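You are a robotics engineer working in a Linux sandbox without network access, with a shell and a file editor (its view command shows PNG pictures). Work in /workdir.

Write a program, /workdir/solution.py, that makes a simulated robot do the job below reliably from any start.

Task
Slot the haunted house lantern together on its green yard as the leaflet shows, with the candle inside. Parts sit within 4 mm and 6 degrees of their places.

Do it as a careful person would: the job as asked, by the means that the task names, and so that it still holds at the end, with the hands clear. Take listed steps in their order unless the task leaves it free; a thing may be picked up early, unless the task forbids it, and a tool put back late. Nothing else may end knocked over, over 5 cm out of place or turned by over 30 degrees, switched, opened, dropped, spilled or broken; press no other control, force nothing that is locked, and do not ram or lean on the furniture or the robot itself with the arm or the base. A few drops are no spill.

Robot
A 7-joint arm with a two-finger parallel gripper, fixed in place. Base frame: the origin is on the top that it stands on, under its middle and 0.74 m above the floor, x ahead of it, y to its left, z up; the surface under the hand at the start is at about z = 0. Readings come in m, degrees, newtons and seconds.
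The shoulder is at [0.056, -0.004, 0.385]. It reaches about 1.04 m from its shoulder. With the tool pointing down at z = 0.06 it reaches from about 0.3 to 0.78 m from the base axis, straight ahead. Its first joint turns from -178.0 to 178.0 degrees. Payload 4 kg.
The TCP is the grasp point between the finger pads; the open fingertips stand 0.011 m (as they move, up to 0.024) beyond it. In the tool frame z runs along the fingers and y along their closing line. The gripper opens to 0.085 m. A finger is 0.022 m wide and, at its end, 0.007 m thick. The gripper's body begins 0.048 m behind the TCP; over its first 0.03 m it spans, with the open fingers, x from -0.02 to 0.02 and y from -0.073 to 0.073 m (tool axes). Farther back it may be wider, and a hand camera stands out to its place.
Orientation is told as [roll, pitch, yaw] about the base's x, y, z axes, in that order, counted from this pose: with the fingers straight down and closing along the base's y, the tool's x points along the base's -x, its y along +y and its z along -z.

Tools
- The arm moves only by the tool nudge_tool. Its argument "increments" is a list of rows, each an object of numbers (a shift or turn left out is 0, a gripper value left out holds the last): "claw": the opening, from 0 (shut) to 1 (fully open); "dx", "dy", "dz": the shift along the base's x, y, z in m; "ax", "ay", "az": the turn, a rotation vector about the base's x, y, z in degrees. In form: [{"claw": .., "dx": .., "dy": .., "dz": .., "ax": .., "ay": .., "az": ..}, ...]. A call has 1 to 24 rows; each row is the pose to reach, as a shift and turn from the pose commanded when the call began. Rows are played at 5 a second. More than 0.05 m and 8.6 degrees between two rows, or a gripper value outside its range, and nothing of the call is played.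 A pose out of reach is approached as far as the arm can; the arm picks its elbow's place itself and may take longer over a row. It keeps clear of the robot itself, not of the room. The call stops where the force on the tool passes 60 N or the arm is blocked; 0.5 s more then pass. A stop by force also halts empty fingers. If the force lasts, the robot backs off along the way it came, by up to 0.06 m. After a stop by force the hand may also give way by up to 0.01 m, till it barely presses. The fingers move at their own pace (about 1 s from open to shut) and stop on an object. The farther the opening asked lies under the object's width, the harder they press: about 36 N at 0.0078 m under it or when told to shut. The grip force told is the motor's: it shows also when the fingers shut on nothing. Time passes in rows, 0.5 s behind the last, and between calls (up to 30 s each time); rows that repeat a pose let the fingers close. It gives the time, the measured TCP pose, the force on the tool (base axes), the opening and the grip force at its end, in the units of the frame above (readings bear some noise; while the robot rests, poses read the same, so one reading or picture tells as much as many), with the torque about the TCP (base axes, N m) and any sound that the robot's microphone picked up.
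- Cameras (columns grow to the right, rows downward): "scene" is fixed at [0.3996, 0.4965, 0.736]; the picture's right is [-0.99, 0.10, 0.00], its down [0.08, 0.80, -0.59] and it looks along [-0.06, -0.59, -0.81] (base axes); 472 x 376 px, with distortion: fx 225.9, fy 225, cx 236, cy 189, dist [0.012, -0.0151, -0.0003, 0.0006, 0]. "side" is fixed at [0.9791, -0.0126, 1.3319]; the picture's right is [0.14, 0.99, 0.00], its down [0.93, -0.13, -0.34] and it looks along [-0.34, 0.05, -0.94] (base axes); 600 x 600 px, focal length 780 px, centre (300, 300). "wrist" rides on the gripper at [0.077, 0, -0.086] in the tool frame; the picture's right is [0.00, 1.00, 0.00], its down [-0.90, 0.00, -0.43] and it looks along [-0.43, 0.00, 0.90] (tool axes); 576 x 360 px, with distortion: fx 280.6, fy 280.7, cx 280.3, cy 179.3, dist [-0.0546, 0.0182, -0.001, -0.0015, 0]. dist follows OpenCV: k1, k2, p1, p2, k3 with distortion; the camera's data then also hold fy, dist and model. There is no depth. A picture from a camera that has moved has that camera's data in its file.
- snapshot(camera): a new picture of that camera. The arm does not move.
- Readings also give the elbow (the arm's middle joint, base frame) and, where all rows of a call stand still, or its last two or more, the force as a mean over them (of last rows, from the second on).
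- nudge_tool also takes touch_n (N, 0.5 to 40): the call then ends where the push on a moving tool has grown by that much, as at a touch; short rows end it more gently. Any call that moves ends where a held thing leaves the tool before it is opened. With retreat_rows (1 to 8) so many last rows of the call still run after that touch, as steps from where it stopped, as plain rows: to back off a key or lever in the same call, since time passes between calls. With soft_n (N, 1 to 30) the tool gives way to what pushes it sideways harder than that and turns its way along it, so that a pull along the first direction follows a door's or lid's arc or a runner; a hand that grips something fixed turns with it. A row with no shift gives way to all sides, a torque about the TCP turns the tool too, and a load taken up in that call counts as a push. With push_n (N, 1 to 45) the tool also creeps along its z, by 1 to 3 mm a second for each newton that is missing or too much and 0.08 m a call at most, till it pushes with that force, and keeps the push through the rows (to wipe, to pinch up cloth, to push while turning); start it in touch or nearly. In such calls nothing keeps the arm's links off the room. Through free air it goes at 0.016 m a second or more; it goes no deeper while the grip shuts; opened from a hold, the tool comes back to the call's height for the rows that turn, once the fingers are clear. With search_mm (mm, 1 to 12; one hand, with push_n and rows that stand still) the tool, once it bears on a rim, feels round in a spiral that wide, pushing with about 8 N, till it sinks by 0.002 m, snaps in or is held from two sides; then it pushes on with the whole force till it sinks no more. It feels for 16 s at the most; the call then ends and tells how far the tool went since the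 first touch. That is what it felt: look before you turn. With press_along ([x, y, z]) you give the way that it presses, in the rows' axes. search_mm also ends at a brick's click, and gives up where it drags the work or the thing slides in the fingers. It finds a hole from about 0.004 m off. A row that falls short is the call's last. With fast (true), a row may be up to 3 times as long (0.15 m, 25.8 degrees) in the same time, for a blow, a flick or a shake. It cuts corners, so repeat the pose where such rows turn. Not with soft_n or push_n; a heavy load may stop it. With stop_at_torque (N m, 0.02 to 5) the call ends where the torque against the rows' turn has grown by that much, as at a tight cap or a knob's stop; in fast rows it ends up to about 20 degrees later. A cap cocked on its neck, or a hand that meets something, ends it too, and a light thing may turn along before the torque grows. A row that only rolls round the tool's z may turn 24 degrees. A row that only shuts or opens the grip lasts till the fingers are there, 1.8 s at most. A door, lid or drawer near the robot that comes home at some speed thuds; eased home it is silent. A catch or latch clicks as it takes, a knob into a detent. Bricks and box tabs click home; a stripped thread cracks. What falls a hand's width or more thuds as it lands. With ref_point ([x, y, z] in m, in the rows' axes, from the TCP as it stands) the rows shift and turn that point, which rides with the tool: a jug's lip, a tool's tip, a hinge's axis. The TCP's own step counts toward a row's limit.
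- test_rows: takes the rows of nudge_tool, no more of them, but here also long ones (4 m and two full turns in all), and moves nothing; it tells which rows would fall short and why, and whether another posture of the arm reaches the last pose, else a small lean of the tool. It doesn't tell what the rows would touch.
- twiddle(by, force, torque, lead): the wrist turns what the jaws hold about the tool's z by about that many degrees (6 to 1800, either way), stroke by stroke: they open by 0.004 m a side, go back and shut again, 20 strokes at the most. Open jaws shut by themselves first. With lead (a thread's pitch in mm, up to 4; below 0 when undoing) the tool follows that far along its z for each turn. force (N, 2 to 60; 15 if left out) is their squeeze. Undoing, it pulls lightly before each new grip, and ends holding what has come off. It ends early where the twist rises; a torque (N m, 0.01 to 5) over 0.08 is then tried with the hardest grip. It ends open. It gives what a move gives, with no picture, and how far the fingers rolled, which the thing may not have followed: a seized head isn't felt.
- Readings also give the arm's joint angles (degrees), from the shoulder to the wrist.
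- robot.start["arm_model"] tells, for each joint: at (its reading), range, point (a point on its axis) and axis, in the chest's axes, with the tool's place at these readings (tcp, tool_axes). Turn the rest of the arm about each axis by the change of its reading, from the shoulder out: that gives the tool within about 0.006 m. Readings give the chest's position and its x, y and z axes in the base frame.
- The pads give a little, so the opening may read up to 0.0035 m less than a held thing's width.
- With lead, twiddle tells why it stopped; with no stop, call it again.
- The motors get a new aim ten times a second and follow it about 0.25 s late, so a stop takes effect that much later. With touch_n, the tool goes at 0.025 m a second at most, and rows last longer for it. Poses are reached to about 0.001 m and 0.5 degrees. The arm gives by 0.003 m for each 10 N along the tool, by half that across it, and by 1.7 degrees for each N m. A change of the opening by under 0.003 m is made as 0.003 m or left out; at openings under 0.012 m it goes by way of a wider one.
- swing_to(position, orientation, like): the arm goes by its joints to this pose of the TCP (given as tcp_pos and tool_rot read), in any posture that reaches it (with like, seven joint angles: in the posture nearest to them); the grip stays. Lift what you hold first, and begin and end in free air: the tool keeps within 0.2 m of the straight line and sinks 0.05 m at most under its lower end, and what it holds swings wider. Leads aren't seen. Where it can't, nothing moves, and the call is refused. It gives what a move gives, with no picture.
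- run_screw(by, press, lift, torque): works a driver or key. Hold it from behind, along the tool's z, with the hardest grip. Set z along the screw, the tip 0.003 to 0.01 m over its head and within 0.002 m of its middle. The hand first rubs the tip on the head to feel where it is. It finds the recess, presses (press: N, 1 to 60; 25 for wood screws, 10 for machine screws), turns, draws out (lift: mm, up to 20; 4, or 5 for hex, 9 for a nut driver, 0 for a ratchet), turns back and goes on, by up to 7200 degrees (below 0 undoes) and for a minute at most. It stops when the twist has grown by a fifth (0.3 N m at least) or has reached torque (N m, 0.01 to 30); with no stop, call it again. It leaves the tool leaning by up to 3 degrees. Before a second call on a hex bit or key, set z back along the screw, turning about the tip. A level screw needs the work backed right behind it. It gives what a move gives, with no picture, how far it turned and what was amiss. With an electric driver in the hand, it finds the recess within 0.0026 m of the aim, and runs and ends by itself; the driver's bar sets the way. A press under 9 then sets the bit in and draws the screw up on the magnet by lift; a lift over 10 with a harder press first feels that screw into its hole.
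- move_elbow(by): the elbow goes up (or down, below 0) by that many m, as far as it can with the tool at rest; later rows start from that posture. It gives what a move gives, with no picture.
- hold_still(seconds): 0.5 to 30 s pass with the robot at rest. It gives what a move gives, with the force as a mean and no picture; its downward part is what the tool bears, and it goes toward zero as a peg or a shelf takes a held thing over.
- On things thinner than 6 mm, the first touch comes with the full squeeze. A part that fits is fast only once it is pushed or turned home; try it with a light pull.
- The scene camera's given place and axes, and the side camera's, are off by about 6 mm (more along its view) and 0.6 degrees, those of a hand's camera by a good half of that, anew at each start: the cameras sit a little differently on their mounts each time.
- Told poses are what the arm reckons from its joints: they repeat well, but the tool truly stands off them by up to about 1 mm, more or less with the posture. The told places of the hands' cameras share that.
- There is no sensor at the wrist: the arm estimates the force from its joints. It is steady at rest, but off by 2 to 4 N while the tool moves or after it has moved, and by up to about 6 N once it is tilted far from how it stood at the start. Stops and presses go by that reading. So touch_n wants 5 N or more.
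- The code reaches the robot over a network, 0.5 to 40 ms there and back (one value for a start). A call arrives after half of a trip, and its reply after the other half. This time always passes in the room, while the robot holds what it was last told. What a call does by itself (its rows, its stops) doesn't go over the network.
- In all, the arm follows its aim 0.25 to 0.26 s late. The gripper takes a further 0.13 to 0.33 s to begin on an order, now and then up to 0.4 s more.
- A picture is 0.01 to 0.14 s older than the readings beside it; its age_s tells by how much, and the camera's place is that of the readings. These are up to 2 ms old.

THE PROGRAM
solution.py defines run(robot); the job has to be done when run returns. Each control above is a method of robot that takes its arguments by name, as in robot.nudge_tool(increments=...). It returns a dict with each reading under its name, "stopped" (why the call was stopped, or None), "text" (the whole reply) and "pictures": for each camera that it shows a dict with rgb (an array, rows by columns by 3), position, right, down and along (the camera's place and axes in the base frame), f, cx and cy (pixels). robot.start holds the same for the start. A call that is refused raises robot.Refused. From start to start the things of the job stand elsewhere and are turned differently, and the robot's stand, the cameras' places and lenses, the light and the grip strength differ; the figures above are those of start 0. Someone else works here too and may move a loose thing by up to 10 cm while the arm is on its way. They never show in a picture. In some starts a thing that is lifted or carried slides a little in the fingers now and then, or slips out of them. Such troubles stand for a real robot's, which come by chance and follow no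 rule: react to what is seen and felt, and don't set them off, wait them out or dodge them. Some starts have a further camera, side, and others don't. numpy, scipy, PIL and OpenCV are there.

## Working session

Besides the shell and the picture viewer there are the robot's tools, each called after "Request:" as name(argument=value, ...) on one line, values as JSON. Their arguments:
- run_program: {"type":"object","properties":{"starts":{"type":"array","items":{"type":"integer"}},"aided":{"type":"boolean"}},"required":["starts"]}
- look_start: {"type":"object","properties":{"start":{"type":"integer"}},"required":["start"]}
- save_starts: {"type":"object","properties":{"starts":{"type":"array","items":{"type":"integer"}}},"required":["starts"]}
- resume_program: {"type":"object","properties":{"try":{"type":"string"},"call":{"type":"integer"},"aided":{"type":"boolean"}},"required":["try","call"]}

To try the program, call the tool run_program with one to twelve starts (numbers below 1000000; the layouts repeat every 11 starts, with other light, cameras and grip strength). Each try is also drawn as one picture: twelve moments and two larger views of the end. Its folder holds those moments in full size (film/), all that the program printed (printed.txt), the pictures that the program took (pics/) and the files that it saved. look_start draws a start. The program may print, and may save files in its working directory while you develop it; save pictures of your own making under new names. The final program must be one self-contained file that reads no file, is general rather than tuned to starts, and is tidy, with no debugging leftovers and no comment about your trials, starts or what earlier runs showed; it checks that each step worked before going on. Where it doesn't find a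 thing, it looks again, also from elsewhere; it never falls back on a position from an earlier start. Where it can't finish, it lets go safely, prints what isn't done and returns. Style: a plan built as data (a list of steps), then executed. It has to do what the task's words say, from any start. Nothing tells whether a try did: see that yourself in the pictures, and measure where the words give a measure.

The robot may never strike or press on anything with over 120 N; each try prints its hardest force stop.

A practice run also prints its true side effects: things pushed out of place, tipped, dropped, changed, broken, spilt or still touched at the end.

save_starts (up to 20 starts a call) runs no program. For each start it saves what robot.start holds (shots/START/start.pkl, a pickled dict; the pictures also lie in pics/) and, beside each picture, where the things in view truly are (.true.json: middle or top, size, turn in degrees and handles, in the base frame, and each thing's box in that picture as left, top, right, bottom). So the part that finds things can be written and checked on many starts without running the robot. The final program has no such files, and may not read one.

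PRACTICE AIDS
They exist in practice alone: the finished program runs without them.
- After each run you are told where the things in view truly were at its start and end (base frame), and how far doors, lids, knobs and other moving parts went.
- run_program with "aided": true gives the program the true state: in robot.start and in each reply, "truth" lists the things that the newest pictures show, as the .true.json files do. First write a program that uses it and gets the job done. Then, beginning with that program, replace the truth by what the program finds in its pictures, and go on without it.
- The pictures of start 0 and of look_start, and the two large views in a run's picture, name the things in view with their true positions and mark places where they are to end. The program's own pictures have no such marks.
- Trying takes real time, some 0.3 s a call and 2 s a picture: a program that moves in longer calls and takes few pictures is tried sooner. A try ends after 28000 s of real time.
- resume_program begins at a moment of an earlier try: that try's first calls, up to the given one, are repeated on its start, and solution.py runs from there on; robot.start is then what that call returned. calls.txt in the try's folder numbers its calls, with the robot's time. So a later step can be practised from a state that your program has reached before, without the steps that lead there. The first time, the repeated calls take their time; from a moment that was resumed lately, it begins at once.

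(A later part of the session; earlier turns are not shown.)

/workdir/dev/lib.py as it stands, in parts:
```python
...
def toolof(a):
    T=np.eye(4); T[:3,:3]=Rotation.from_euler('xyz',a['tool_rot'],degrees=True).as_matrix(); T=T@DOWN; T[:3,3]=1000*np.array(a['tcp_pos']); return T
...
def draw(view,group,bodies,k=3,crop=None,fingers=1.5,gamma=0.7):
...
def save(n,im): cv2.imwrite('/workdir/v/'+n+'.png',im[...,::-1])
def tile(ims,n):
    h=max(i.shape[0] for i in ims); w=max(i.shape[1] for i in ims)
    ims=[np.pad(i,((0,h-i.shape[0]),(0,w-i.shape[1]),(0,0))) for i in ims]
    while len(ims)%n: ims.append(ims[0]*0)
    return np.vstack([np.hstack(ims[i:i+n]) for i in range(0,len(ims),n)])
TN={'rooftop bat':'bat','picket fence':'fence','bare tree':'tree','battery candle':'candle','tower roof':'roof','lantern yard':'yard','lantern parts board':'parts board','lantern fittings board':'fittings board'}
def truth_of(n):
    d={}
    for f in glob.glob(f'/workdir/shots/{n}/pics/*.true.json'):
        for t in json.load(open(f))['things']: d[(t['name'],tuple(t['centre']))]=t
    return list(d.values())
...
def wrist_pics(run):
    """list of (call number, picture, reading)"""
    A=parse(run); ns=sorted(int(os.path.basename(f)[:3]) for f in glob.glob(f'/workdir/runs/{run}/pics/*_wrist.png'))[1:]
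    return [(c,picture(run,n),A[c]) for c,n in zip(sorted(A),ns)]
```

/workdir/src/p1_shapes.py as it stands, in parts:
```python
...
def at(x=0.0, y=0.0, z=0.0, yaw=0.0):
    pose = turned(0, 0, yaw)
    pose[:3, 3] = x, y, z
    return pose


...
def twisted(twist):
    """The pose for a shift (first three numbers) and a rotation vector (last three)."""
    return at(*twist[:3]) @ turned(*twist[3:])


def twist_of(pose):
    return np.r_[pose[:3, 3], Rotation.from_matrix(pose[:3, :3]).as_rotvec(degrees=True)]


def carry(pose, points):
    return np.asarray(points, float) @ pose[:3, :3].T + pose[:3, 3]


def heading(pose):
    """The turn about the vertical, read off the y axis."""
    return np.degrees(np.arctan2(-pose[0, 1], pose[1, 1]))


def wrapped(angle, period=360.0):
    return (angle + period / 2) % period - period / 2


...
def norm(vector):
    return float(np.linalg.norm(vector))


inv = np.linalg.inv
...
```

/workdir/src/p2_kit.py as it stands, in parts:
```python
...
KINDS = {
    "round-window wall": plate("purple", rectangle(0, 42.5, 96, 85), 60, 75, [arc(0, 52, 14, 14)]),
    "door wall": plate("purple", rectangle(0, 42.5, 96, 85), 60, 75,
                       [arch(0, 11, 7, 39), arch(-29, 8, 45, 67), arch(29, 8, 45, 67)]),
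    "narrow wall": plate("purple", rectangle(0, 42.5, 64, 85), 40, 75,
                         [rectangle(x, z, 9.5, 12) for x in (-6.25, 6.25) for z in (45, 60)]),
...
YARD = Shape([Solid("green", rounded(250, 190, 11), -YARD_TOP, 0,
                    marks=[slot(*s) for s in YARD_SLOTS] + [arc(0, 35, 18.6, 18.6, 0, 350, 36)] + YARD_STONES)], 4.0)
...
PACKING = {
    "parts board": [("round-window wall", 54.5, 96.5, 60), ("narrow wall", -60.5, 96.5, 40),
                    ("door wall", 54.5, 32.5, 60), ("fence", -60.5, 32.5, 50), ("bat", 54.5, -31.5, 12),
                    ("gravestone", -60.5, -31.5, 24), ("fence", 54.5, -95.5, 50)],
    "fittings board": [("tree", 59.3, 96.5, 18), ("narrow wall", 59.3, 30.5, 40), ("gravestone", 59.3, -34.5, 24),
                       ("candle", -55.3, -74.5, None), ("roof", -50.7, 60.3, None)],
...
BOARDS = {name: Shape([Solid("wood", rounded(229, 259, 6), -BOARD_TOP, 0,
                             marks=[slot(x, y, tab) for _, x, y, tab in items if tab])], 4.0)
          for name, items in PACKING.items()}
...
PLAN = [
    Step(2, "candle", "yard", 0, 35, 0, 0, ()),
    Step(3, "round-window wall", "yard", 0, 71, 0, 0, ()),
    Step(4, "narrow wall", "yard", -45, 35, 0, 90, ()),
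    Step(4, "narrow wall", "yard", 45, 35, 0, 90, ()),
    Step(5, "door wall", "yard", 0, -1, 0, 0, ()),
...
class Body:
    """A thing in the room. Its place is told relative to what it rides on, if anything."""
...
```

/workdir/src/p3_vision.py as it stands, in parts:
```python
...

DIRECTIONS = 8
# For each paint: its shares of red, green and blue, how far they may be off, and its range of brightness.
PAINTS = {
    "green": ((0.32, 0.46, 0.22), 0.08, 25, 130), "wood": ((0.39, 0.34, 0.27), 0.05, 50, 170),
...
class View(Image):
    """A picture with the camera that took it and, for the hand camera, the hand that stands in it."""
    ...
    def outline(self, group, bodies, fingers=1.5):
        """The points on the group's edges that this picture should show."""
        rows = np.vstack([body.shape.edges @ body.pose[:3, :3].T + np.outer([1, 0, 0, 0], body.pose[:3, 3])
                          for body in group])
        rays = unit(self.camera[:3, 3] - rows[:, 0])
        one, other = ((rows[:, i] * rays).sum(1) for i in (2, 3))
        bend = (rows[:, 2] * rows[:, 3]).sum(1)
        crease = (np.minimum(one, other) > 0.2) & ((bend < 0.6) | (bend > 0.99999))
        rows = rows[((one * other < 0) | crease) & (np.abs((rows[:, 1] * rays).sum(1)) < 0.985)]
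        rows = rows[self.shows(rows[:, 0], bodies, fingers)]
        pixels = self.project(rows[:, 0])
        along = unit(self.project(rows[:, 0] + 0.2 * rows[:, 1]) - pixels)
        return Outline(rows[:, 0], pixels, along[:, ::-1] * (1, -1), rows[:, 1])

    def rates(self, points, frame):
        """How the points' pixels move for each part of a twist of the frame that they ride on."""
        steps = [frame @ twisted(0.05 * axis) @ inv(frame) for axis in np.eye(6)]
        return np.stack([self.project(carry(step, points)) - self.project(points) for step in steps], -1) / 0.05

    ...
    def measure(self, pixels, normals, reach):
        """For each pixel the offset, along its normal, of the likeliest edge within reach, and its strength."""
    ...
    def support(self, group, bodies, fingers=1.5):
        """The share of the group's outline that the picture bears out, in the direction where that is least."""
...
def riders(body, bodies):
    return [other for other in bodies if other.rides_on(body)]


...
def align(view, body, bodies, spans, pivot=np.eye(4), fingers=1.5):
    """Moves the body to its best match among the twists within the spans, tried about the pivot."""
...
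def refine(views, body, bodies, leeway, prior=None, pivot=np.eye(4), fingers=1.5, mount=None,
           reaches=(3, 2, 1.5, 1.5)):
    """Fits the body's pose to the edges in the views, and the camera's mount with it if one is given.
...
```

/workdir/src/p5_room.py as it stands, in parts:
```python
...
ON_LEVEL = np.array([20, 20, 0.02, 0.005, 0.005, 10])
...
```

```bash
cd /workdir; sed -n 1,55p runs/008_start9/printed.txt | cut -c1-200; ls runs/008_start9/pics | head -60 | tr '\n' ' '
```

```text
  [1] nudge 3  t=1 p=[575.5 109.5 330.4] r=[0.0, -0.1, 0.0] F=[0.6, 0.7, 0.4] w=85.2 q=[-15  43 -54  74  35  79 142]  
  [2] swing 0  t=16 p=[575.6 109.4 330.2] r=[0.0, 0.0, 52.2] F=[0.4, -0.2, 0.2] w=85.2 q=[  13   33    2   75   -1   72 -139]  
  [3] snapshot scene
  [4] snapshot side
  [5] nudge 6  t=18 p=[486.  119.  380.9] r=[-0.1, 9.9, 51.8] F=[0.9, -0.4, 1.2] w=85.2 q=[  22   26    4   79    4   84 -147]  
  [6] snapshot wrist
  [7] nudge 7  t=21 p=[551.2  64.8 303.2] r=[0.0, 9.9, 51.8] F=[1.7, 0.6, -1.2] w=85.2 q=[  14   35    4   77    4   75 -140]  
  [8] snapshot wrist
recognise yard True [528.6  33.3  30.   44.1] back=1.00 TRUE-est [ 1.4  3.7 -8. ] yaw -0.1 tilt 0 cpu=0.4
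  [9] nudge 17  t=25 p=[568.4 122.9 261.6] r=[0.2, 9.9, 133.9] F=[0.4, -0.2, 0.9] w=85.2 q=[ 10  35 -15  88  21  56 -79]  
  [10] snapshot wrist
  [11] nudge 9  t=28 p=[479.2 -38.8 195.8] r=[-0.2, -9.8, 134.3] F=[0.4, -0.7, -0.3] w=85.2 q=[-25  38 -23 100   9  52 -46]  
  [12] snapshot wrist
  [13] nudge 18  t=32 p=[557.8  73.3 179.7] r=[0.0, -19.9, -136.0] F=[-0.3, -1.4, 0.5] w=85.2 q=[ -2  57 -34  71  35  81   8]  
  [14] snapshot wrist
  [15] nudge 20  t=38 p=[ 533.7 -105.6  206.2] r=[-0.1, 30.0, -46.2] F=[-1.4, -1.4, -0.4] w=85.2 q=[-44  72 -68  62  38  96 123]  
  [16] snapshot wrist
  [17] nudge 9  t=40 p=[595.3  89.6 195.6] r=[0.1, 0.0, -46.0] F=[-0.3, -0.5, -1.0] w=85.2 q=[-20  59 -62  81  53  71  87]  
  [18] snapshot wrist
calibrate True mount [ 73.12   3.2  -78.84 -20.01 -19.79  88.31] yard [526.99  36.33  22.35  -0.     0.    44.34] TRUE-est [ 0.5  0.5 -0.3] yaw -0.3 tilt 0
  [19] snapshot scene
  [20] snapshot side
  [21] nudge 12  t=44 p=[ 397.4 -123.9  388.5] r=[0.0, 10.1, -46.2] F=[0.9, -0.4, -1.8] w=85.2 q=[-71  42 -87  91  32  92 116]  
  [22] snapshot wrist
  [23] nudge 8  t=50 p=[ 343.6 -211.   308.2] r=[-0.1, 10.1, -75.9] F=[-0.9, -1.8, -0.1] w=85.2 q=[-89  44 -81 103  35  76 103]  
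  [24] snapshot wrist
recognise parts board True [ 337.2 -184.    20.    48.4] back=0.86 TRUE-est [ 0.5 -0.6 -0. ] yaw -0.4 tilt 0 cpu=0.4
  [25] snapshot scene
  [26] snapshot side
  [27] nudge 19  t=55 p=[671.5 151.8 388.1] r=[-0.2, 9.9, -76.1] F=[-1.0, -2.4, -0.6] w=85.2 q=[ -4  57 -58  32  37 101  78]  
  [28] snapshot wrist
  [29] nudge 6  t=60 p=[719.1 178.1 308.7] r=[-0.1, 10.0, -76.1] F=[-0.3, -1.2, 0.1] w=85.2 q=[  3  67 -54  21  39  99  82]  
  [30] snapshot wrist
recognise fittings board True [723.5 215.9  20.   44.9] back=0.85 TRUE-est [ 0.4 -0.2 -0. ] yaw 0.1 tilt 0 cpu=0.5
  [31] nudge 1  t=62 p=[719.1 178.  308.7] r=[-0.1, 10.0, -76.1] F=[-0.6, -1.5, 0.4] w=64.4 q=[  3  67 -54  21  39  99  82]  
== candle 0,35 hold [  0.    -0.    24.61   0.    -0.   150.  ] turn 0 cpu=4.2
  [32] nudge 19  t=71 p=[737.  124.2 128.6] r=[0.1, 0.0, -164.9] F=[0.0, -0.3, -0.2] w=64.4 q=[  0  73 -38  40  38  75  -9]  
  [33] snapshot wrist
recognise fittings board False [723.5 215.9  20.   44.9] back=0.44 TRUE-est [ 0.4 -0.2 -0. ] yaw 0.1 tilt 0 cpu=2.9
fetch raises the board is not where it was
TROUBLE Step(number=2, kind='candle', onto='yard', x=0, y=35, z=0, yaw=0, needs=()) the board is not where it was
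  [34] nudge 1  t=75 p=[736.9 124.3 128.6] r=[0.1, 0.0, -164.9] F=[0.0, -0.2, -0.2] w=40.5 q=[  0  73 -38  40  38  75  -9]  
  [35] nudge 3  t=76 p=[737.  123.6 189. ] r=[0.1, 0.1, -164.9] F=[-0.3, -0.6, 0.7] w=40.5 q=[  1  69 -38  36  36  82  -8]  
  [36] nudge 6  t=78 p=[703.9 118.6 259.7] r=[0.0, 10.2, -164.8] F=[1.1, -1.0, 0.6] w=40.5 q=[ -8  53 -42  63  37  66 -16]  
  [37] snapshot wrist
  [38] snapshot scene
  [39] snapshot side
  [40] nudge 1  t=79 p=[703.8 118.6 259. ] r=[0.0, 10.1, -164.8] F=[1.3, -0.3, 0.6] w=34.3 q=[ -8  53 -42  63  37  66 -16]  
== round-window wall 0,71 hold [  0.86  -0.    79.87  15.69  -0.   179.32] turn 0 cpu=0.3
  [41] nudge 17  t=83 p=[301.8 -78.9 154.7] r=[-0.1, -10.0, -132.0] F=[-0.4, -1.0, 1.3] w=34.3 q=[-41  35 -44 135  54  39   0]  
  [42] snapshot wrist
recognise parts board True [ 338.1 -184.1   20.    48.4] back=0.81 TRUE-est [-0.   0.1 -0. ] yaw -0.4 tilt 0 cpu=0.4
  [43] nudge 13 {'touch_n': 9} t=87 p=[302.8 -78.6  99.3] r=[-0.1, -10.0, -131.5] F=[-0.4, 1.4, 0.2] w=34.3 q=[-32  44 -33 137  72  32 -16]  
  [44] nudge 1  t=88 p=[302.8 -78.5  99.3] r=[-0.1, -10.0, -131.5] F=[-0.5, 1.5, 0.1] w=6.0 q=[-32  44 -33 137  72  32 -16]  
  [45] snapshot wrist
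000_scene.json 000_scene.png 000_side.json 000_side.png 000_wrist.json 000_wrist.png 004_scene.json 004_scene.png 005_side.json 005_side.png 007_wrist.json 007_wrist.png 009_wrist.json 009_wrist.png 012_wrist.json 012_wrist.png 014_wrist.json 014_wrist.png 017_wrist.json 017_wrist.png 020_wrist.json 020_wrist.png 022_wrist.json 022_wrist.png 023_scene.json 023_scene.png 024_side.json 024_side.png 026_wrist.json 026_wrist.png 029_wrist.json 029_wrist.png 030_scene.json 030_scene.png 031_side.json 031_side.png 033_wrist.json 033_wrist.png 036_wrist.json 036_wrist.png 040_wrist.json 040_wrist.png 045_wrist.json 045_wrist.png 046_scene.json 046_scene.png 047_side.json 047_side.png 051_wrist.json 051_wrist.png 055_wrist.json 055_wrist.png 059_wrist.json 059_wrist.png 061_wrist.json 061_wrist.png 071_wrist.json 071_wrist.png 075_wrist.json 075_wrist.png 
```

View /workdir/runs/008_start9/film.png

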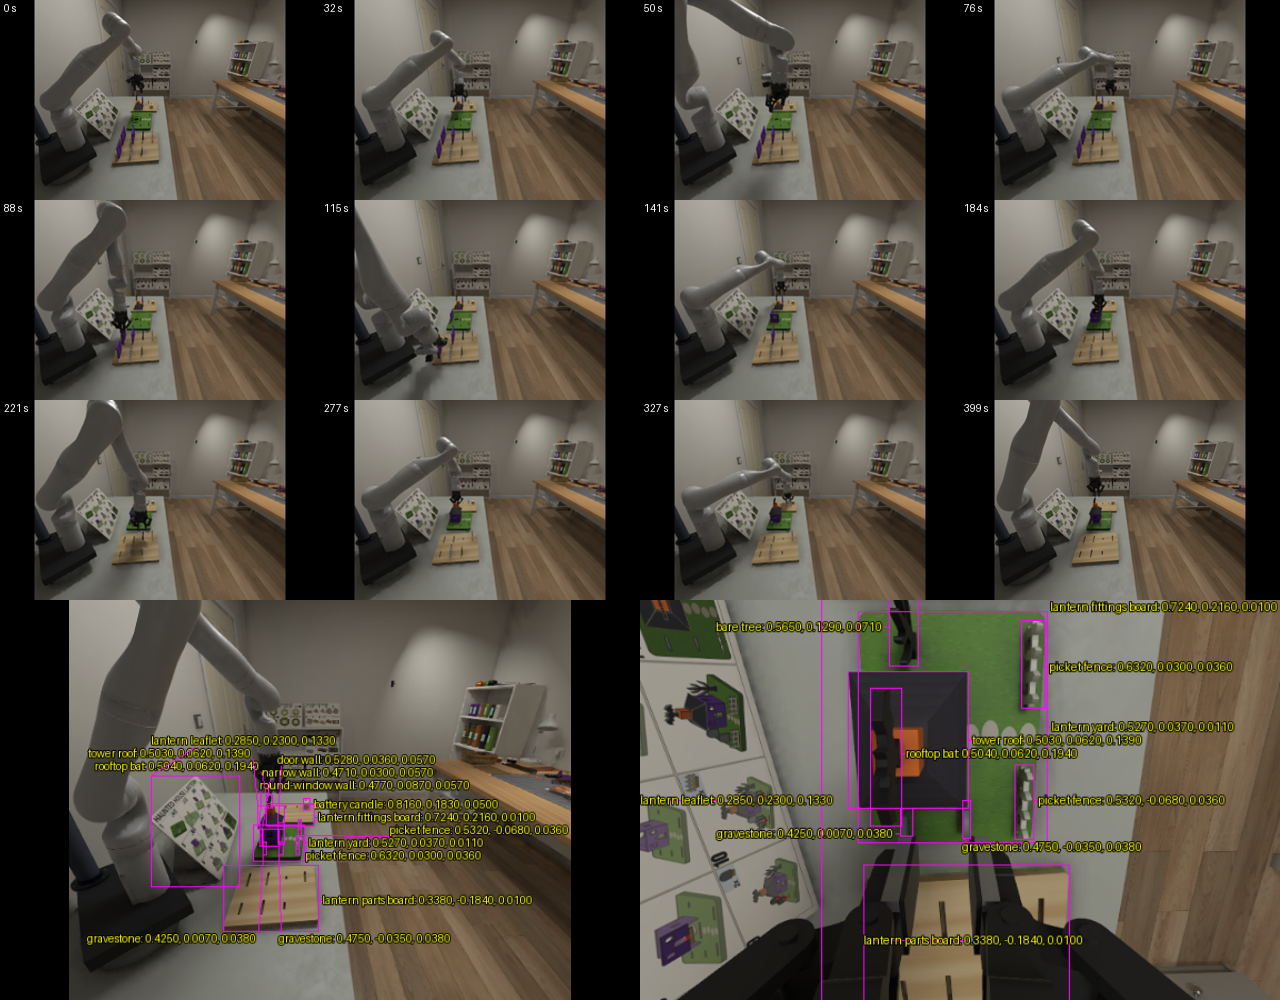

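```bash
cd /workdir; python3 -c "
import cv2,numpy as np
r='runs/008_start9/pics/'
a=[cv2.imread(r+f) for f in ('036_wrist.png','040_wrist.png','045_wrist.png')]
b=cv2.imread(r+'046_scene.png'); b=cv2.resize(b,(576,360))
cv2.imwrite('v/a.png',np.vstack([np.hstack(a[:2]),np.hstack([a[2],b])]))"; grep -h "candle" runs/008_start9/calls.txt | head -3; head -5 runs/008_start9/calls.txt | cut -c1-200
```

```text
1 1.2 s nudge_tool
2 16.0 s swing_to
3 16.0 s snapshot
4 16.0 s snapshot
5 17.9 s nudge_tool
```

View /workdir/v/a.png

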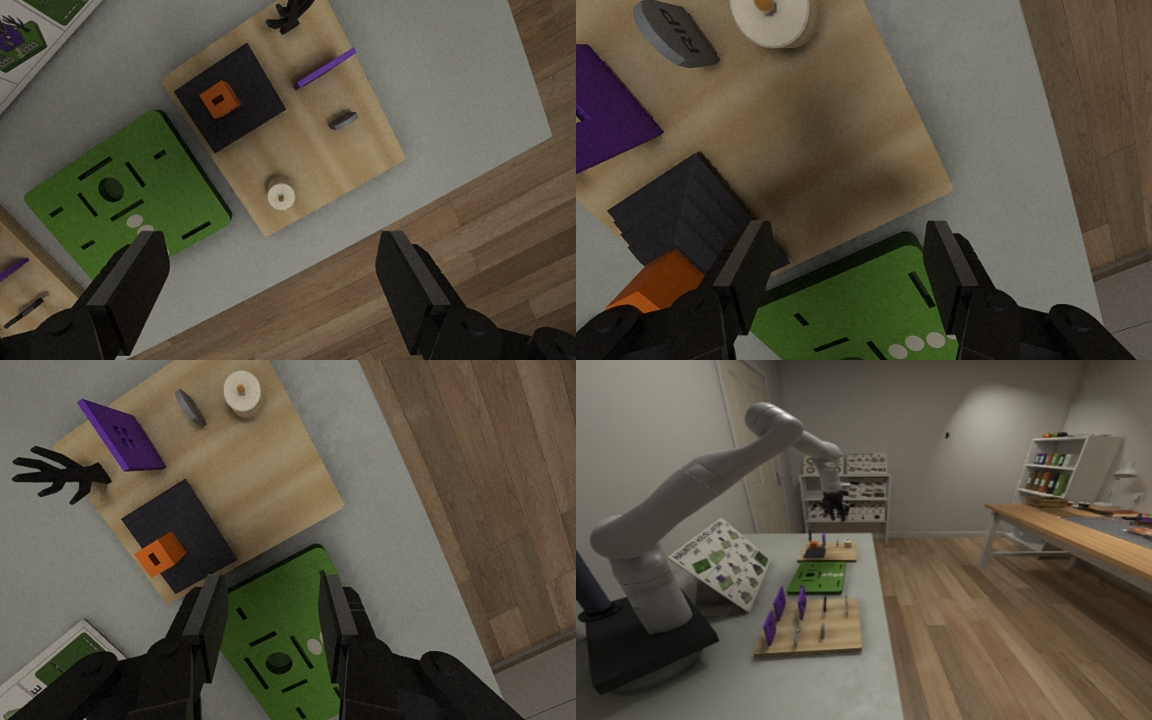

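```bash
cd /workdir; cat > dev/held.py <<'E'
exec(open('/workdir/dev/lib.py').read())
def held_seq(run):
    """[(kind, [pictures A, B, ...], [truth lines])]"""
    P={c:(p,r) for c,p,r in wrist_pics(run)}
    out=[];cur=None;last=None
    for l in open(f'/workdir/runs/{run}/printed.txt'):
        if l.startswith('=='):
            cur=dict(kind=re.match(r'== (.*) \S+ hold',l)[1],hold=np.array(re.search(r'\[(.*?)\]',l)[1].split(),float),pics=[],truth=[]); out.append(cur)
        m=re.match(r'\s+\[(\d+)\] snapshot wrist',l)
        if m and cur and abs(1000*P[int(m[1])][1]['gripper_width']-KINDS[cur['kind']].width)<3: cur['pics'].append(P[int(m[1])])
        if l.startswith('held'): cur['truth'].append(l.split('TRUE-est')[-1].strip())
    return out
if __name__=='__main__':
    ims=[]
    for run,idx in (('008_start12',[10,7,1]),('008_start10',[5,8,6])):
        S=held_seq(run)
        for i in idx:
            for p,_ in (S[i]['pics'][0],S[i]['pics'][1],S[i]['pics'][-1]):
                im=p['rgb'][20:330,215:355]; ims.append(((im/255)**0.6*255).astype(np.uint8))
    save('a',tile(ims,9))
E
python3 dev/held.py
python3 - <<'E'
exec(open('/workdir/dev/lib.py').read())
import collections
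D=collections.defaultdict(list)
for n in range(20):
    T=truth_of(n); B={TN.get(t['name']):t for t in T}
    for bn in BOARDS:
        if bn not in B: continue
        b=B[bn]; P=at(1000*b['centre'][0],1000*b['centre'][1],20,b['yaw'])
        for t in T:
            q=carry(inv(P),1000*np.array(t['centre']))
            for k,x,y,tab in PACKING[bn]:
                if TN.get(t['name'],t['name'])==k and np.hypot(q[0]-x,q[1]-y)<15: D[bn,k,x,y].append((q[0]-x,q[1]-y,wrapped(t['yaw']-b['yaw'])))
for k,v in D.items(): print(k,len(v),np.mean(v,0),np.std(v,0))
E
```

```text
('parts board', 'round-window wall', 54.5, 96.5) 12 [-0.04 -0.01  0.  ] [0.47 0.43 0.  ]
('parts board', 'narrow wall', -60.5, 96.5) 12 [0.   0.12 0.  ] [0.61 0.44 0.  ]
('parts board', 'door wall', 54.5, 32.5) 12 [-0.17  0.07  0.  ] [0.29 0.39 0.  ]
('parts board', 'bat', 54.5, -31.5) 12 [-0.05  0.31  0.  ] [0.36 0.42 0.  ]
('parts board', 'gravestone', -60.5, -31.5) 12 [-0.12  0.09  0.  ] [0.46 0.33 0.  ]
('parts board', 'fence', -60.5, 32.5) 12 [-0.01  0.08  0.  ] [0.39 0.4  0.  ]
('parts board', 'fence', 54.5, -95.5) 12 [-0.05  0.32  0.  ] [0.59 0.53 0.  ]
('fittings board', 'narrow wall', 59.3, 30.5) 12 [-0.09 -0.15  0.  ] [0.49 0.59 0.  ]
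('fittings board', 'tree', 59.3, 96.5) 12 [ 0.05 -0.02  0.  ] [0.52 0.38 0.  ]
('fittings board', 'gravestone', 59.3, -34.5) 12 [0.02 0.08 0.  ] [0.46 0.49 0.  ]
('fittings board', 'candle', -55.3, -74.5) 12 [-0.01 -0.04  0.  ] [0.46 0.41 0.  ]
('fittings board', 'roof', -50.7, 60.3) 12 [ 0.05 -0.02  0.  ] [0.55 0.28 0.  ]
```

View /workdir/v/a.png

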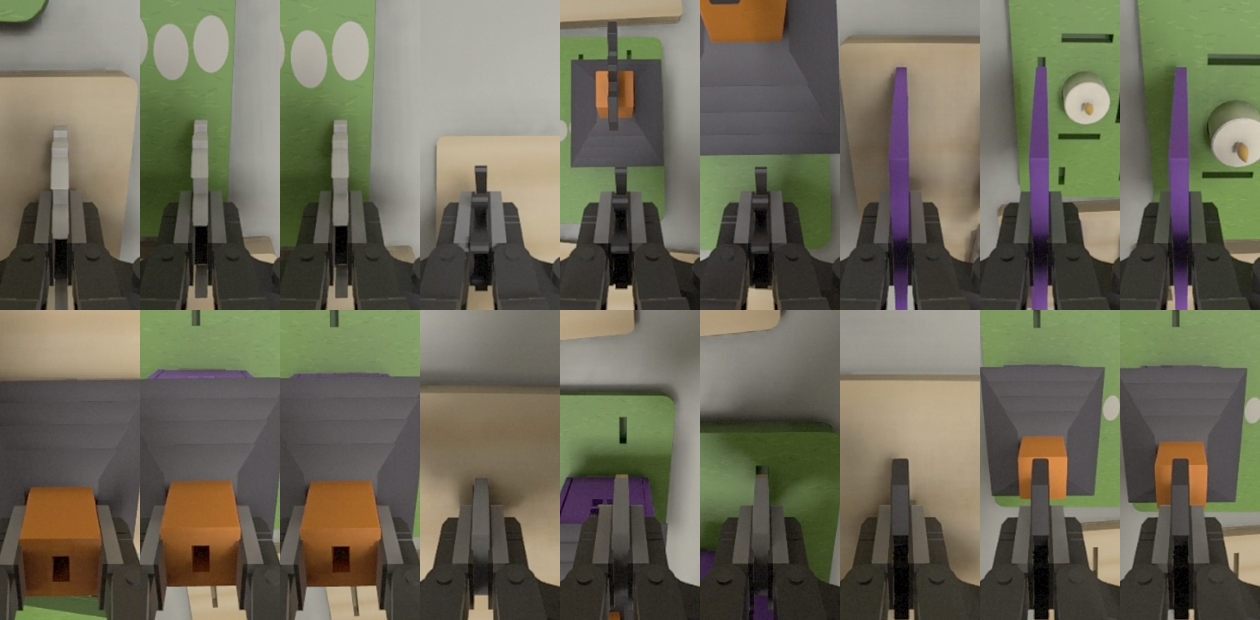

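```bash
cd /workdir; for s in 6 8 9 11; do echo "-- $s"; grep -E "^recognise parts|^== fence|^held fence" runs/008_start$s/printed.txt | sed 's/shift.*back/back/;s/cpu.*//' | cut -c1-130 | tail -11; done
```

```text
-- 6
recognise parts board True [ 333.8 -161.8   20.    46.1] back=0.76 TRUE-est [-0.  -0.3  0. ] yaw -0.1 tilt 0 
recognise parts board True [ 333.6 -161.9   20.    46.2] back=0.76 TRUE-est [ 0.2 -0.3 -0. ] yaw -0.2 tilt 0 
recognise parts board True [ 333.1 -162.1   20.    46.2] back=0.80 TRUE-est [ 0.7 -0.6 -0. ] yaw -0.2 tilt 0 
== fence -70,-78 hold [  0.    -0.    32.95   0.    -0.   180.  ] turn 0 
recognise parts board True [ 332.5 -163.    20.    46.2] back=0.77 TRUE-est [ 1.7 -0.4 -0. ] yaw -0.2 tilt 0 
held fence back=0.08 TRUE-est [2.3 0.  0.4] yaw -0.4 tilt 0
held fence back=0.13 TRUE-est [ 2.  -0.2  0.5] yaw -0.4 tilt 0
== fence 70,-78 hold [  0.    -0.    32.95   0.    -0.   180.  ] turn 0 
recognise parts board True [ 333.3 -162.5   20.    46.3] back=0.71 TRUE-est [ 0.8 -0.1 -0. ] yaw -0.3 tilt 0 
held fence back=0.48 TRUE-est [ 1.3 -0.2  0.2] yaw -0.4 tilt 0
held fence back=0.37 TRUE-est [1.1 0.1 0.5] yaw -0.4 tilt 0
-- 8
recognise parts board True [ 320.2 -183.5   20.    41.2] back=0.85 TRUE-est [ 1.  -0.2 -0. ] yaw -0.2 tilt 0 
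== fence -70,-78 hold [  0.    -0.    32.95   0.    -0.   180.  ] turn 0 
recognise parts board True [ 319.2 -184.4   20.    41.1] back=0.77 TRUE-est [ 2.3 -0.1 -0. ] yaw -0.1 tilt 0 
held fence back=0.30 TRUE-est [ 2.1  0.1 -0.1] yaw -0.2 tilt 0
held fence back=0.30 TRUE-est [ 2.4 -0.3  0.3] yaw -0.2 tilt 0
held fence back=0.30 TRUE-est [ 2.  -0.2  0.4] yaw -0.1 tilt 0
held fence back=0.24 TRUE-est [1.5 0.3 0.3] yaw -0.2 tilt 1
== fence 70,-78 hold [  0.    -0.    32.95   0.    -0.   180.  ] turn 0 
recognise parts board True [ 320.1 -183.6   20.    41.3] back=0.78 TRUE-est [ 1.1 -0.2 -0. ] yaw -0.3 tilt 0 
held fence back=0.37 TRUE-est [ 0.6 -0.3  0.1] yaw -0.1 tilt 0
held fence back=0.49 TRUE-est [0.8 0.3 0.6] yaw -0.1 tilt 0
-- 9
recognise parts board True [ 337.9 -184.1   20.    48.4] back=0.74 TRUE-est [ 0.1  0.  -0. ] yaw -0.4 tilt 0 
recognise parts board True [ 338.2 -184.1   20.    48.4] back=0.78 TRUE-est [-0.1  0.2 -0. ] yaw -0.4 tilt 0 
recognise parts board True [ 337.5 -184.    20.1   48.3] back=0.72 TRUE-est [ 0.3 -0.3 -0.1] yaw -0.3 tilt 0 
== fence -70,-78 hold [  0.    -0.    32.95   0.    -0.   180.  ] turn 0 
recognise parts board True [ 336.7 -185.1   20.1   48.4] back=0.80 TRUE-est [ 1.7 -0.2 -0.1] yaw -0.4 tilt 0 
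held fence back=0.21 TRUE-est [2.2 0.  0.6] yaw -0.3 tilt 0
held fence back=0.21 TRUE-est [ 1.9 -0.6  0.3] yaw -0.3 tilt 0
== fence 70,-78 hold [  0.    -0.    32.95   0.    -0.   180.  ] turn 0 
recognise parts board True [ 337.5 -184.7   20.1   48.3] back=0.74 TRUE-est [ 0.9  0.1 -0.1] yaw -0.3 tilt 0 
held fence back=0.66 TRUE-est [ 1.  -0.4  0.1] yaw -0.4 tilt 0
held fence back=0.66 TRUE-est [ 1.4 -0.4 -0.3] yaw -0.4 tilt 0
-- 11
recognise parts board True [ 299.8 -143.4   20.1   43.8] back=0.76 TRUE-est [ 0.4  0.2 -0.1] yaw 0.2 tilt 0 
recognise parts board True [ 299.9 -143.2   20.1   43.8] back=0.75 TRUE-est [ 0.2  0.  -0.1] yaw 0.2 tilt 0 
recognise parts board True [ 299.4 -143.9   20.1   43.7] back=0.59 TRUE-est [ 1.   0.3 -0.1] yaw 0.3 tilt 0 
== fence -70,-78 hold [  0.    -0.    32.95   0.    -0.   180.  ] turn 0 
recognise parts board True [ 298.2 -144.3   20.1   43.6] back=0.73 TRUE-est [ 2.2 -0.3 -0.1] yaw 0.4 tilt 0 
held fence back=0.21 TRUE-est [2.2 0.2 0.7] yaw -0.4 tilt 0
held fence back=0.21 TRUE-est [2.6 0.  0.7] yaw -0.4 tilt 0
== fence 70,-78 hold [  1.69  -0.    32.65  31.26  -0.   177.27] turn 0 
recognise parts board True [ 298.7 -144.4   20.1   43.8] back=0.68 TRUE-est [ 1.9  0.1 -0.1] yaw 0.2 tilt 0 
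held fence back=0.71 TRUE-est [ 1.9  0.3 -0.3] yaw -0.3 tilt 0
held fence back=0.65 TRUE-est [1.9 0.3 0.3] yaw -0.3 tilt 0
```

```bash
cd /workdir; cat > dev/states.py <<'E'
exec(open('/workdir/dev/lib.py').read())
def states(run):
    """wrist views of a run with mount, and the logged recognitions"""
    P={c:(p,r) for c,p,r in wrist_pics(run)}
    txt=open(f'/workdir/runs/{run}/printed.txt').read()
    mount=Body('mount',None,twisted(np.array(re.findall(r'calibrate True mount \[(.*?)\]',txt)[0].split(),float)))
    out=[];last=None;kind=None;n=-1
    for l in txt.split('\n'):
        m=re.match(r'\s+\[(\d+)\] snapshot wrist',l)
        if m: last=int(m[1])
        if l.startswith('=='): kind=re.match(r'== (.*) \S+ hold',l)[1]; n+=1
        m=re.match(r'recognise (.*) True \[(.*?)\].*TRUE-est \[(.*?)\] yaw (\S+)',l)
        if m:
            v=np.array(m[2].split(),float); p,r=P[last]
            out.append(dict(call=last,name=m[1],pose=at(*v),err=np.array(m[3].split(),float),kind=kind,step=n,pic=p,tool=toolof(r),opening=1000*r['gripper_width']))
    return mount,out
if __name__=='__main__':
    ims=[]
    for run in ('008_start8','008_start11'):
        mount,S=states(run)
        B=[s for s in S if s['name']=='parts board']
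        s=B[-2]; v=View(s['pic'],mount,s['tool'],s['opening'])
        for pose in (B[1]['pose'],s['pose']):
            b=Body('b',BOARDS['parts board'],pose); f=[Body('fence',KINDS['fence'].shape,at(x,y,0),b) for k,x,y,t in PACKING['parts board'] if k=='fence']
            ims.append(draw(v,[b]+f,[b]+f,k=2,crop=(120,60,460,300)))
    save('a',tile(ims,2))
E
python3 dev/states.py
```

```text
(no output)
```

View /workdir/v/a.png

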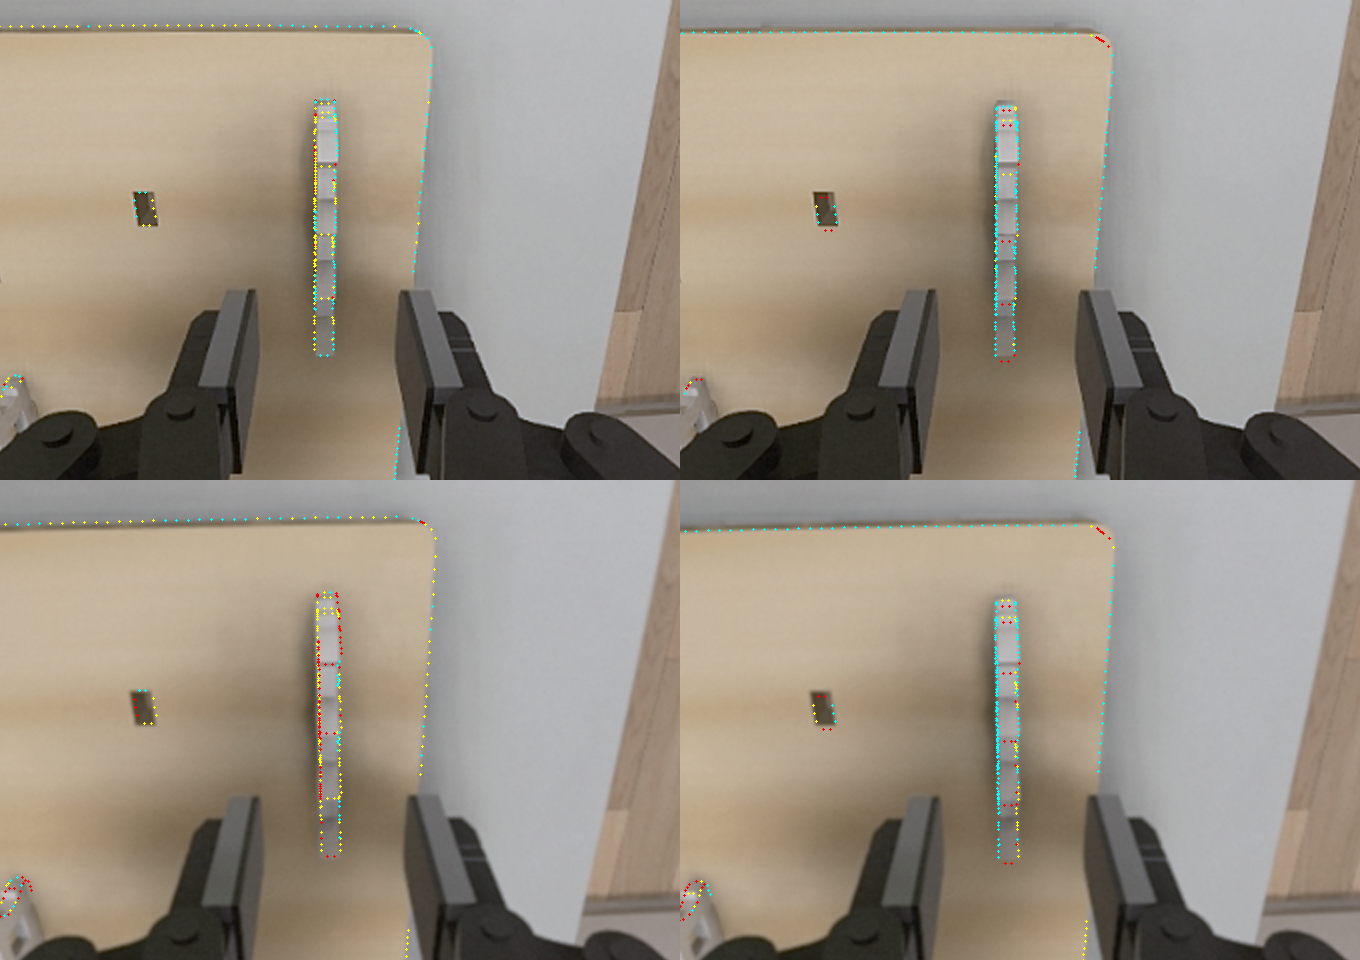

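```bash
cd /workdir; cat > dev/rebuild.py <<'E'
exec(open('/workdir/dev/states.py').read().split("if __name__")[0])
import copy
def rebuild(run):
    """for each step: hover view, picture after shut, later pictures; with the bodies as they stood"""
    mount,S=states(run); P=wrist_pics(run)
    ref={}
    for n in ('yard','parts board','fittings board'):
        T=np.array([np.r_[s['pose'][:3,3],heading(s['pose'])] for s in S if s['name']==n and (s['step']>=0 or n!='yard')][:7 if n!='yard' else 99]); ref[n]=at(*np.median(T,0))
    B={n:Body(n,YARD if n=='yard' else BOARDS[n],ref[n]) for n in ref}
    parts=[Body(k,KINDS[k].shape,at(x,y,0 if t else KINDS[k].sink),B[n]) for n in BOARDS for k,x,y,t in PACKING[n]]
    txt=open(f'/workdir/runs/{run}/printed.txt').read().split('\n== ')[1:]
    D={c:(p,r) for c,p,r in P}; out=[]; left=list(parts)
    for chunk,step in zip(txt,PLAN):
        if 'TROUBLE' in chunk and 'held' not in chunk: continue
        calls=[int(x) for x in re.findall(r'\[(\d+)\] snapshot wrist',chunk)]
        held=[c for c in calls if abs(1000*D[c][1]['gripper_width']-KINDS[step.kind].width)<3]
        hover=max(c for c in calls if c<held[0])
        V=lambda c: View(D[c][0],mount,toolof(D[c][1]),1000*D[c][1]['gripper_width'])
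        part=min((p for p in left if p.name==step.kind),key=lambda p:norm(p.pose[:2,3]-toolof(D[held[0]][1])[:2,3])); left.remove(part)
        tr=[(np.array(m[0].split(),float),m[1]) for m in re.findall(r'\nheld .*TRUE-est \[(.*?)\] yaw \S+ tilt (\S+)',chunk)]
        yield dict(step=step,part=part,B=B,bodies=list(B.values())+parts,hover=V(hover),held=[V(c) for c in held],truth=tr,mount=mount)
        base=B['yard'] if step.onto=='yard' else next(p for p in parts if p.name=='roof')
        part.parent=base; part.local=at(step.x,step.y,step.z,step.yaw)
RUNS=[f'008_start{i}' for i in range(5,15)]
E
cat > dev/t9.py <<'E'
exec(open('/workdir/dev/rebuild.py').read())
E=[]
for run in RUNS:
    for s in rebuild(run):
        b=s['part'].parent; ref=b.pose; p0=s['part'].pose; v=s['hover']
        align(v,b,s['bodies'],(4,4,0,0,0,1.5)); refine([v],b,s['bodies'],ON_LEVEL)
        d=twist_of(inv(p0)@s['part'].pose); back=v.support(riders(b,s['bodies']),s['bodies']); b.pose=ref
        E.append((s['part'].name,d[0],d[1],d[5],back))
for k in KINDS:
    a=np.array([e[1:] for e in E if e[0]==k]); print(f'{k:18s} mean',a.mean(0),'sd',a.std(0),'max',np.abs(a[:,:3]).max(0),'minback %.2f'%a[:,3].min())
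E
time python3 dev/t9.py
python3 - <<'E'
s=open('/workdir/src/p3_vision.py').read()
s=s.replace("""        crease = (np.minimum(one, other) > 0.2) & ((bend < 0.6) | (bend > 0.99999))
        rows = rows[((one * other < 0) | crease) & (np.abs((rows[:, 1] * rays).sum(1)) < 0.985)]
""","""        sharp, front = (bend < 0.6) | (bend > 0.99999), np.maximum(one, other)
        crease = sharp & (np.minimum(one, other) > GRAZING)
        rim = (np.minimum(one, other) < 0.015) & (front > np.where(sharp, GRAZING, 0.015))
        rows = rows[(rim | crease) & (np.abs((rows[:, 1] * rays).sum(1)) < 0.985)]
""").replace("DIRECTIONS = 8\n","DIRECTIONS = 8\nGRAZING = 0.2     # the two edges of a face seen at a smaller angle (in radians) are too easily confused\n")
open('/workdir/src/p3_vision.py','w').write(s)
E
python3 dev/t9.py
```

```text
round-window wall  mean [ 0.29 -0.09 -0.02  0.8 ] sd [0.14 0.18 0.03 0.03] max [0.53 0.41 0.05] minback 0.76
door wall          mean [ 0.24 -0.1  -0.03  0.81] sd [0.21 0.23 0.05 0.05] max [0.6  0.57 0.12] minback 0.73
narrow wall        mean [-0.01 -0.05 -0.06  0.79] sd [0.39 0.35 0.1  0.07] max [1.14 1.15 0.33] minback 0.55
bat                mean [ 0.07 -0.09  0.05  0.81] sd [0.14 0.24 0.05 0.05] max [0.3  0.63 0.13] minback 0.75
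tree               mean [-0.01  0.02  0.08  0.88] sd [0.2  0.32 0.08 0.03] max [0.32 0.61 0.27] minback 0.83
gravestone         mean [-0.17  0.11  0.07  0.78] sd [0.45 0.33 0.15 0.09] max [0.96 0.92 0.5 ] minback 0.59
fence              mean [-0.41 -0.   -0.03  0.86] sd [0.41 0.22 0.07 0.1 ] max [1.51 0.54 0.23] minback 0.68
candle             mean [-0.24  0.11 -0.12  0.76] sd [0.47 0.25 0.14 0.07] max [1.05 0.51 0.34] minback 0.60
roof               mean [ 0.08 -0.01  0.02  0.68] sd [0.19 0.19 0.07 0.1 ] max [0.43 0.36 0.16] minback 0.50
round-window wall  mean [ 0.35 -0.08 -0.02  0.79] sd [0.11 0.15 0.04 0.03] max [0.53 0.27 0.07] minback 0.73
door wall          mean [ 0.19 -0.12 -0.03  0.8 ] sd [0.17 0.22 0.04 0.06] max [0.46 0.57 0.1 ] minback 0.68
narrow wall        mean [ 0.02 -0.04 -0.06  0.77] sd [0.27 0.33 0.09 0.08] max [0.65 1.06 0.29] minback 0.54
bat                mean [ 0.13 -0.08  0.05  0.77] sd [0.16 0.24 0.06 0.07] max [0.42 0.62 0.13] minback 0.67
tree               mean [-0.01  0.02  0.08  0.88] sd [0.2  0.32 0.08 0.03] max [0.34 0.61 0.27] minback 0.83
gravestone         mean [-0.17  0.12  0.05  0.78] sd [0.51 0.33 0.12 0.1 ] max [1.04 0.88 0.34] minback 0.51
fence              mean [-0.52  0.01 -0.07  0.85] sd [0.42 0.22 0.09 0.1 ] max [1.63 0.53 0.26] minback 0.67
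candle             mean [-0.35  0.13 -0.12  0.73] sd [0.42 0.25 0.12 0.09] max [0.78 0.62 0.27] minback 0.49
roof               mean [ 0.04  0.02 -0.07  0.69] sd [0.19 0.19 0.07 0.08] max [0.4  0.33 0.24] minback 0.51
real	1m5.159s
user	1m4.335s
sys	0m0.708s
```

```bash
cd /workdir; cat > dev/t10.py <<'E'
exec(open('/workdir/dev/rebuild.py').read())
import collections
R=collections.defaultdict(list)
for run in RUNS[:8]:
    for s in rebuild(run):
        for b,v in [(s['part'].parent,s['hover']),(s['B']['yard'],s['held'][1])]:
            ref=b.pose; part=s['part']; keep=(part.parent,part.local)
            bodies=[x for x in s['bodies'] if x is not part or b.name!='yard']
            refine([v],b,bodies,ON_LEVEL)
            L=v.outline([b],bodies); o,st=v.measure(L.pixels,L.normals,3)
            loc=carry(inv(b.pose),L.points); d=L.lines@b.pose[:3,:3]; rate=np.einsum('ni,nik->nk',L.normals,v.rates(L.points,b.pose)); b.pose=ref
            for p,dd,oo,ss,r in zip(loc,d,o,st,rate):
                ax=0 if abs(dd[1])>0.99 else 1 if abs(dd[0])>0.99 else None
                if ax is None or abs(r[ax])<0.3: continue
                if abs(p[ax])>=b.shape.box[1,ax]-0.5: R[b.name,'xy'[ax],round(p[ax],1),round(p[2])].append((oo/r[ax],ss,abs(oo)))
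                elif b.name!='yard' and ax==0: R[b.name,'slot end',round(p[ax],1),0].append((oo/r[ax],ss,abs(oo)))
for k in sorted(R):
    a=np.array(R[k]); g=a[:,1]>0.25
    if g.sum()>12: print(k,len(a),'strong %.2f'%g.mean(),'mm',np.percentile(a[g,0],[25,50,75]),'in1.1px %.2f'%(g&(a[:,2]<1.1)).mean())
E
python3 dev/t10.py
```

```text
('fittings board', 'slot end', np.float64(38.9), 0) 19 strong 1.00 mm [-0.15 -0.06 -0.02] in1.1px 1.00
('fittings board', 'slot end', np.float64(39.0), 0) 22 strong 1.00 mm [-0.17 -0.1  -0.01] in1.1px 1.00
('fittings board', 'slot end', np.float64(79.6), 0) 22 strong 1.00 mm [0.23 0.48 0.57] in1.1px 1.00
('fittings board', 'x', np.float64(-114.5), 0) 656 strong 0.99 mm [-0.89 -0.67 -0.38] in1.1px 0.74
('fittings board', 'x', np.float64(114.5), 0) 1170 strong 0.99 mm [-0.11 -0.03  0.03] in1.1px 0.99
('fittings board', 'y', np.float64(-129.5), 0) 1266 strong 0.98 mm [-0.44 -0.24 -0.03] in1.1px 0.93
('fittings board', 'y', np.float64(129.5), 0) 1063 strong 0.98 mm [0.73 0.88 1.09] in1.1px 0.54
('parts board', 'slot end', np.float64(-80.9), 0) 15 strong 1.00 mm [0.   0.08 0.11] in1.1px 1.00
('parts board', 'slot end', np.float64(-80.8), 0) 19 strong 1.00 mm [0.05 0.23 0.48] in1.1px 0.79
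('parts board', 'slot end', np.float64(-40.2), 0) 26 strong 1.00 mm [0.24 0.67 0.9 ] in1.1px 0.81
('parts board', 'slot end', np.float64(-40.1), 0) 22 strong 1.00 mm [0.09 0.53 1.21] in1.1px 0.59
('parts board', 'slot end', np.float64(24.1), 0) 68 strong 1.00 mm [-0.42 -0.16  0.22] in1.1px 0.93
('parts board', 'slot end', np.float64(24.2), 0) 57 strong 1.00 mm [-0.45 -0.28 -0.1 ] in1.1px 0.86
('parts board', 'slot end', np.float64(48.1), 0) 17 strong 1.00 mm [-0.11  0.08  0.65] in1.1px 0.94
('parts board', 'slot end', np.float64(48.2), 0) 15 strong 1.00 mm [-0.19 -0.03  0.69] in1.1px 0.93
('parts board', 'slot end', np.float64(60.8), 0) 17 strong 1.00 mm [0.43 0.81 1.17] in1.1px 0.88
('parts board', 'slot end', np.float64(60.9), 0) 15 strong 1.00 mm [0.42 0.48 0.52] in1.1px 1.00
('parts board', 'slot end', np.float64(84.8), 0) 37 strong 1.00 mm [0.23 0.31 0.39] in1.1px 1.00
('parts board', 'slot end', np.float64(84.9), 0) 31 strong 1.00 mm [0.14 0.21 0.4 ] in1.1px 1.00
('parts board', 'x', np.float64(-114.5), -20) 149 strong 1.00 mm [-0.03  0.16  0.47] in1.1px 0.86
('parts board', 'x', np.float64(-114.5), 0) 1476 strong 0.97 mm [-1.26 -0.55 -0.24] in1.1px 0.84
('parts board', 'x', np.float64(114.5), 0) 349 strong 0.96 mm [0.18 0.63 0.95] in1.1px 0.89
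('parts board', 'y', np.float64(-129.5), 0) 1785 strong 0.98 mm [-0.27 -0.04  0.13] in1.1px 0.94
('parts board', 'y', np.float64(129.5), 0) 2124 strong 1.00 mm [0.92 1.09 1.31] in1.1px 0.30
('yard', 'x', np.float64(-125.0), -22) 412 strong 0.75 mm [-1.55 -0.96 -0.31] in1.1px 0.29
('yard', 'x', np.float64(-125.0), 0) 2057 strong 0.92 mm [-0.17  0.    0.21] in1.1px 0.91
('yard', 'x', np.float64(125.0), -22) 38 strong 0.97 mm [-0.16 -0.03  0.07] in1.1px 0.97
('yard', 'x', np.float64(125.0), 0) 615 strong 0.99 mm [-0.07  0.07  0.24] in1.1px 0.93
('yard', 'y', np.float64(-95.0), 0) 4029 strong 1.00 mm [-0.05  0.09  0.23] in1.1px 0.99
('yard', 'y', np.float64(95.0), 0) 2545 strong 0.88 mm [-0.07  0.05  0.22] in1.1px 0.82
```

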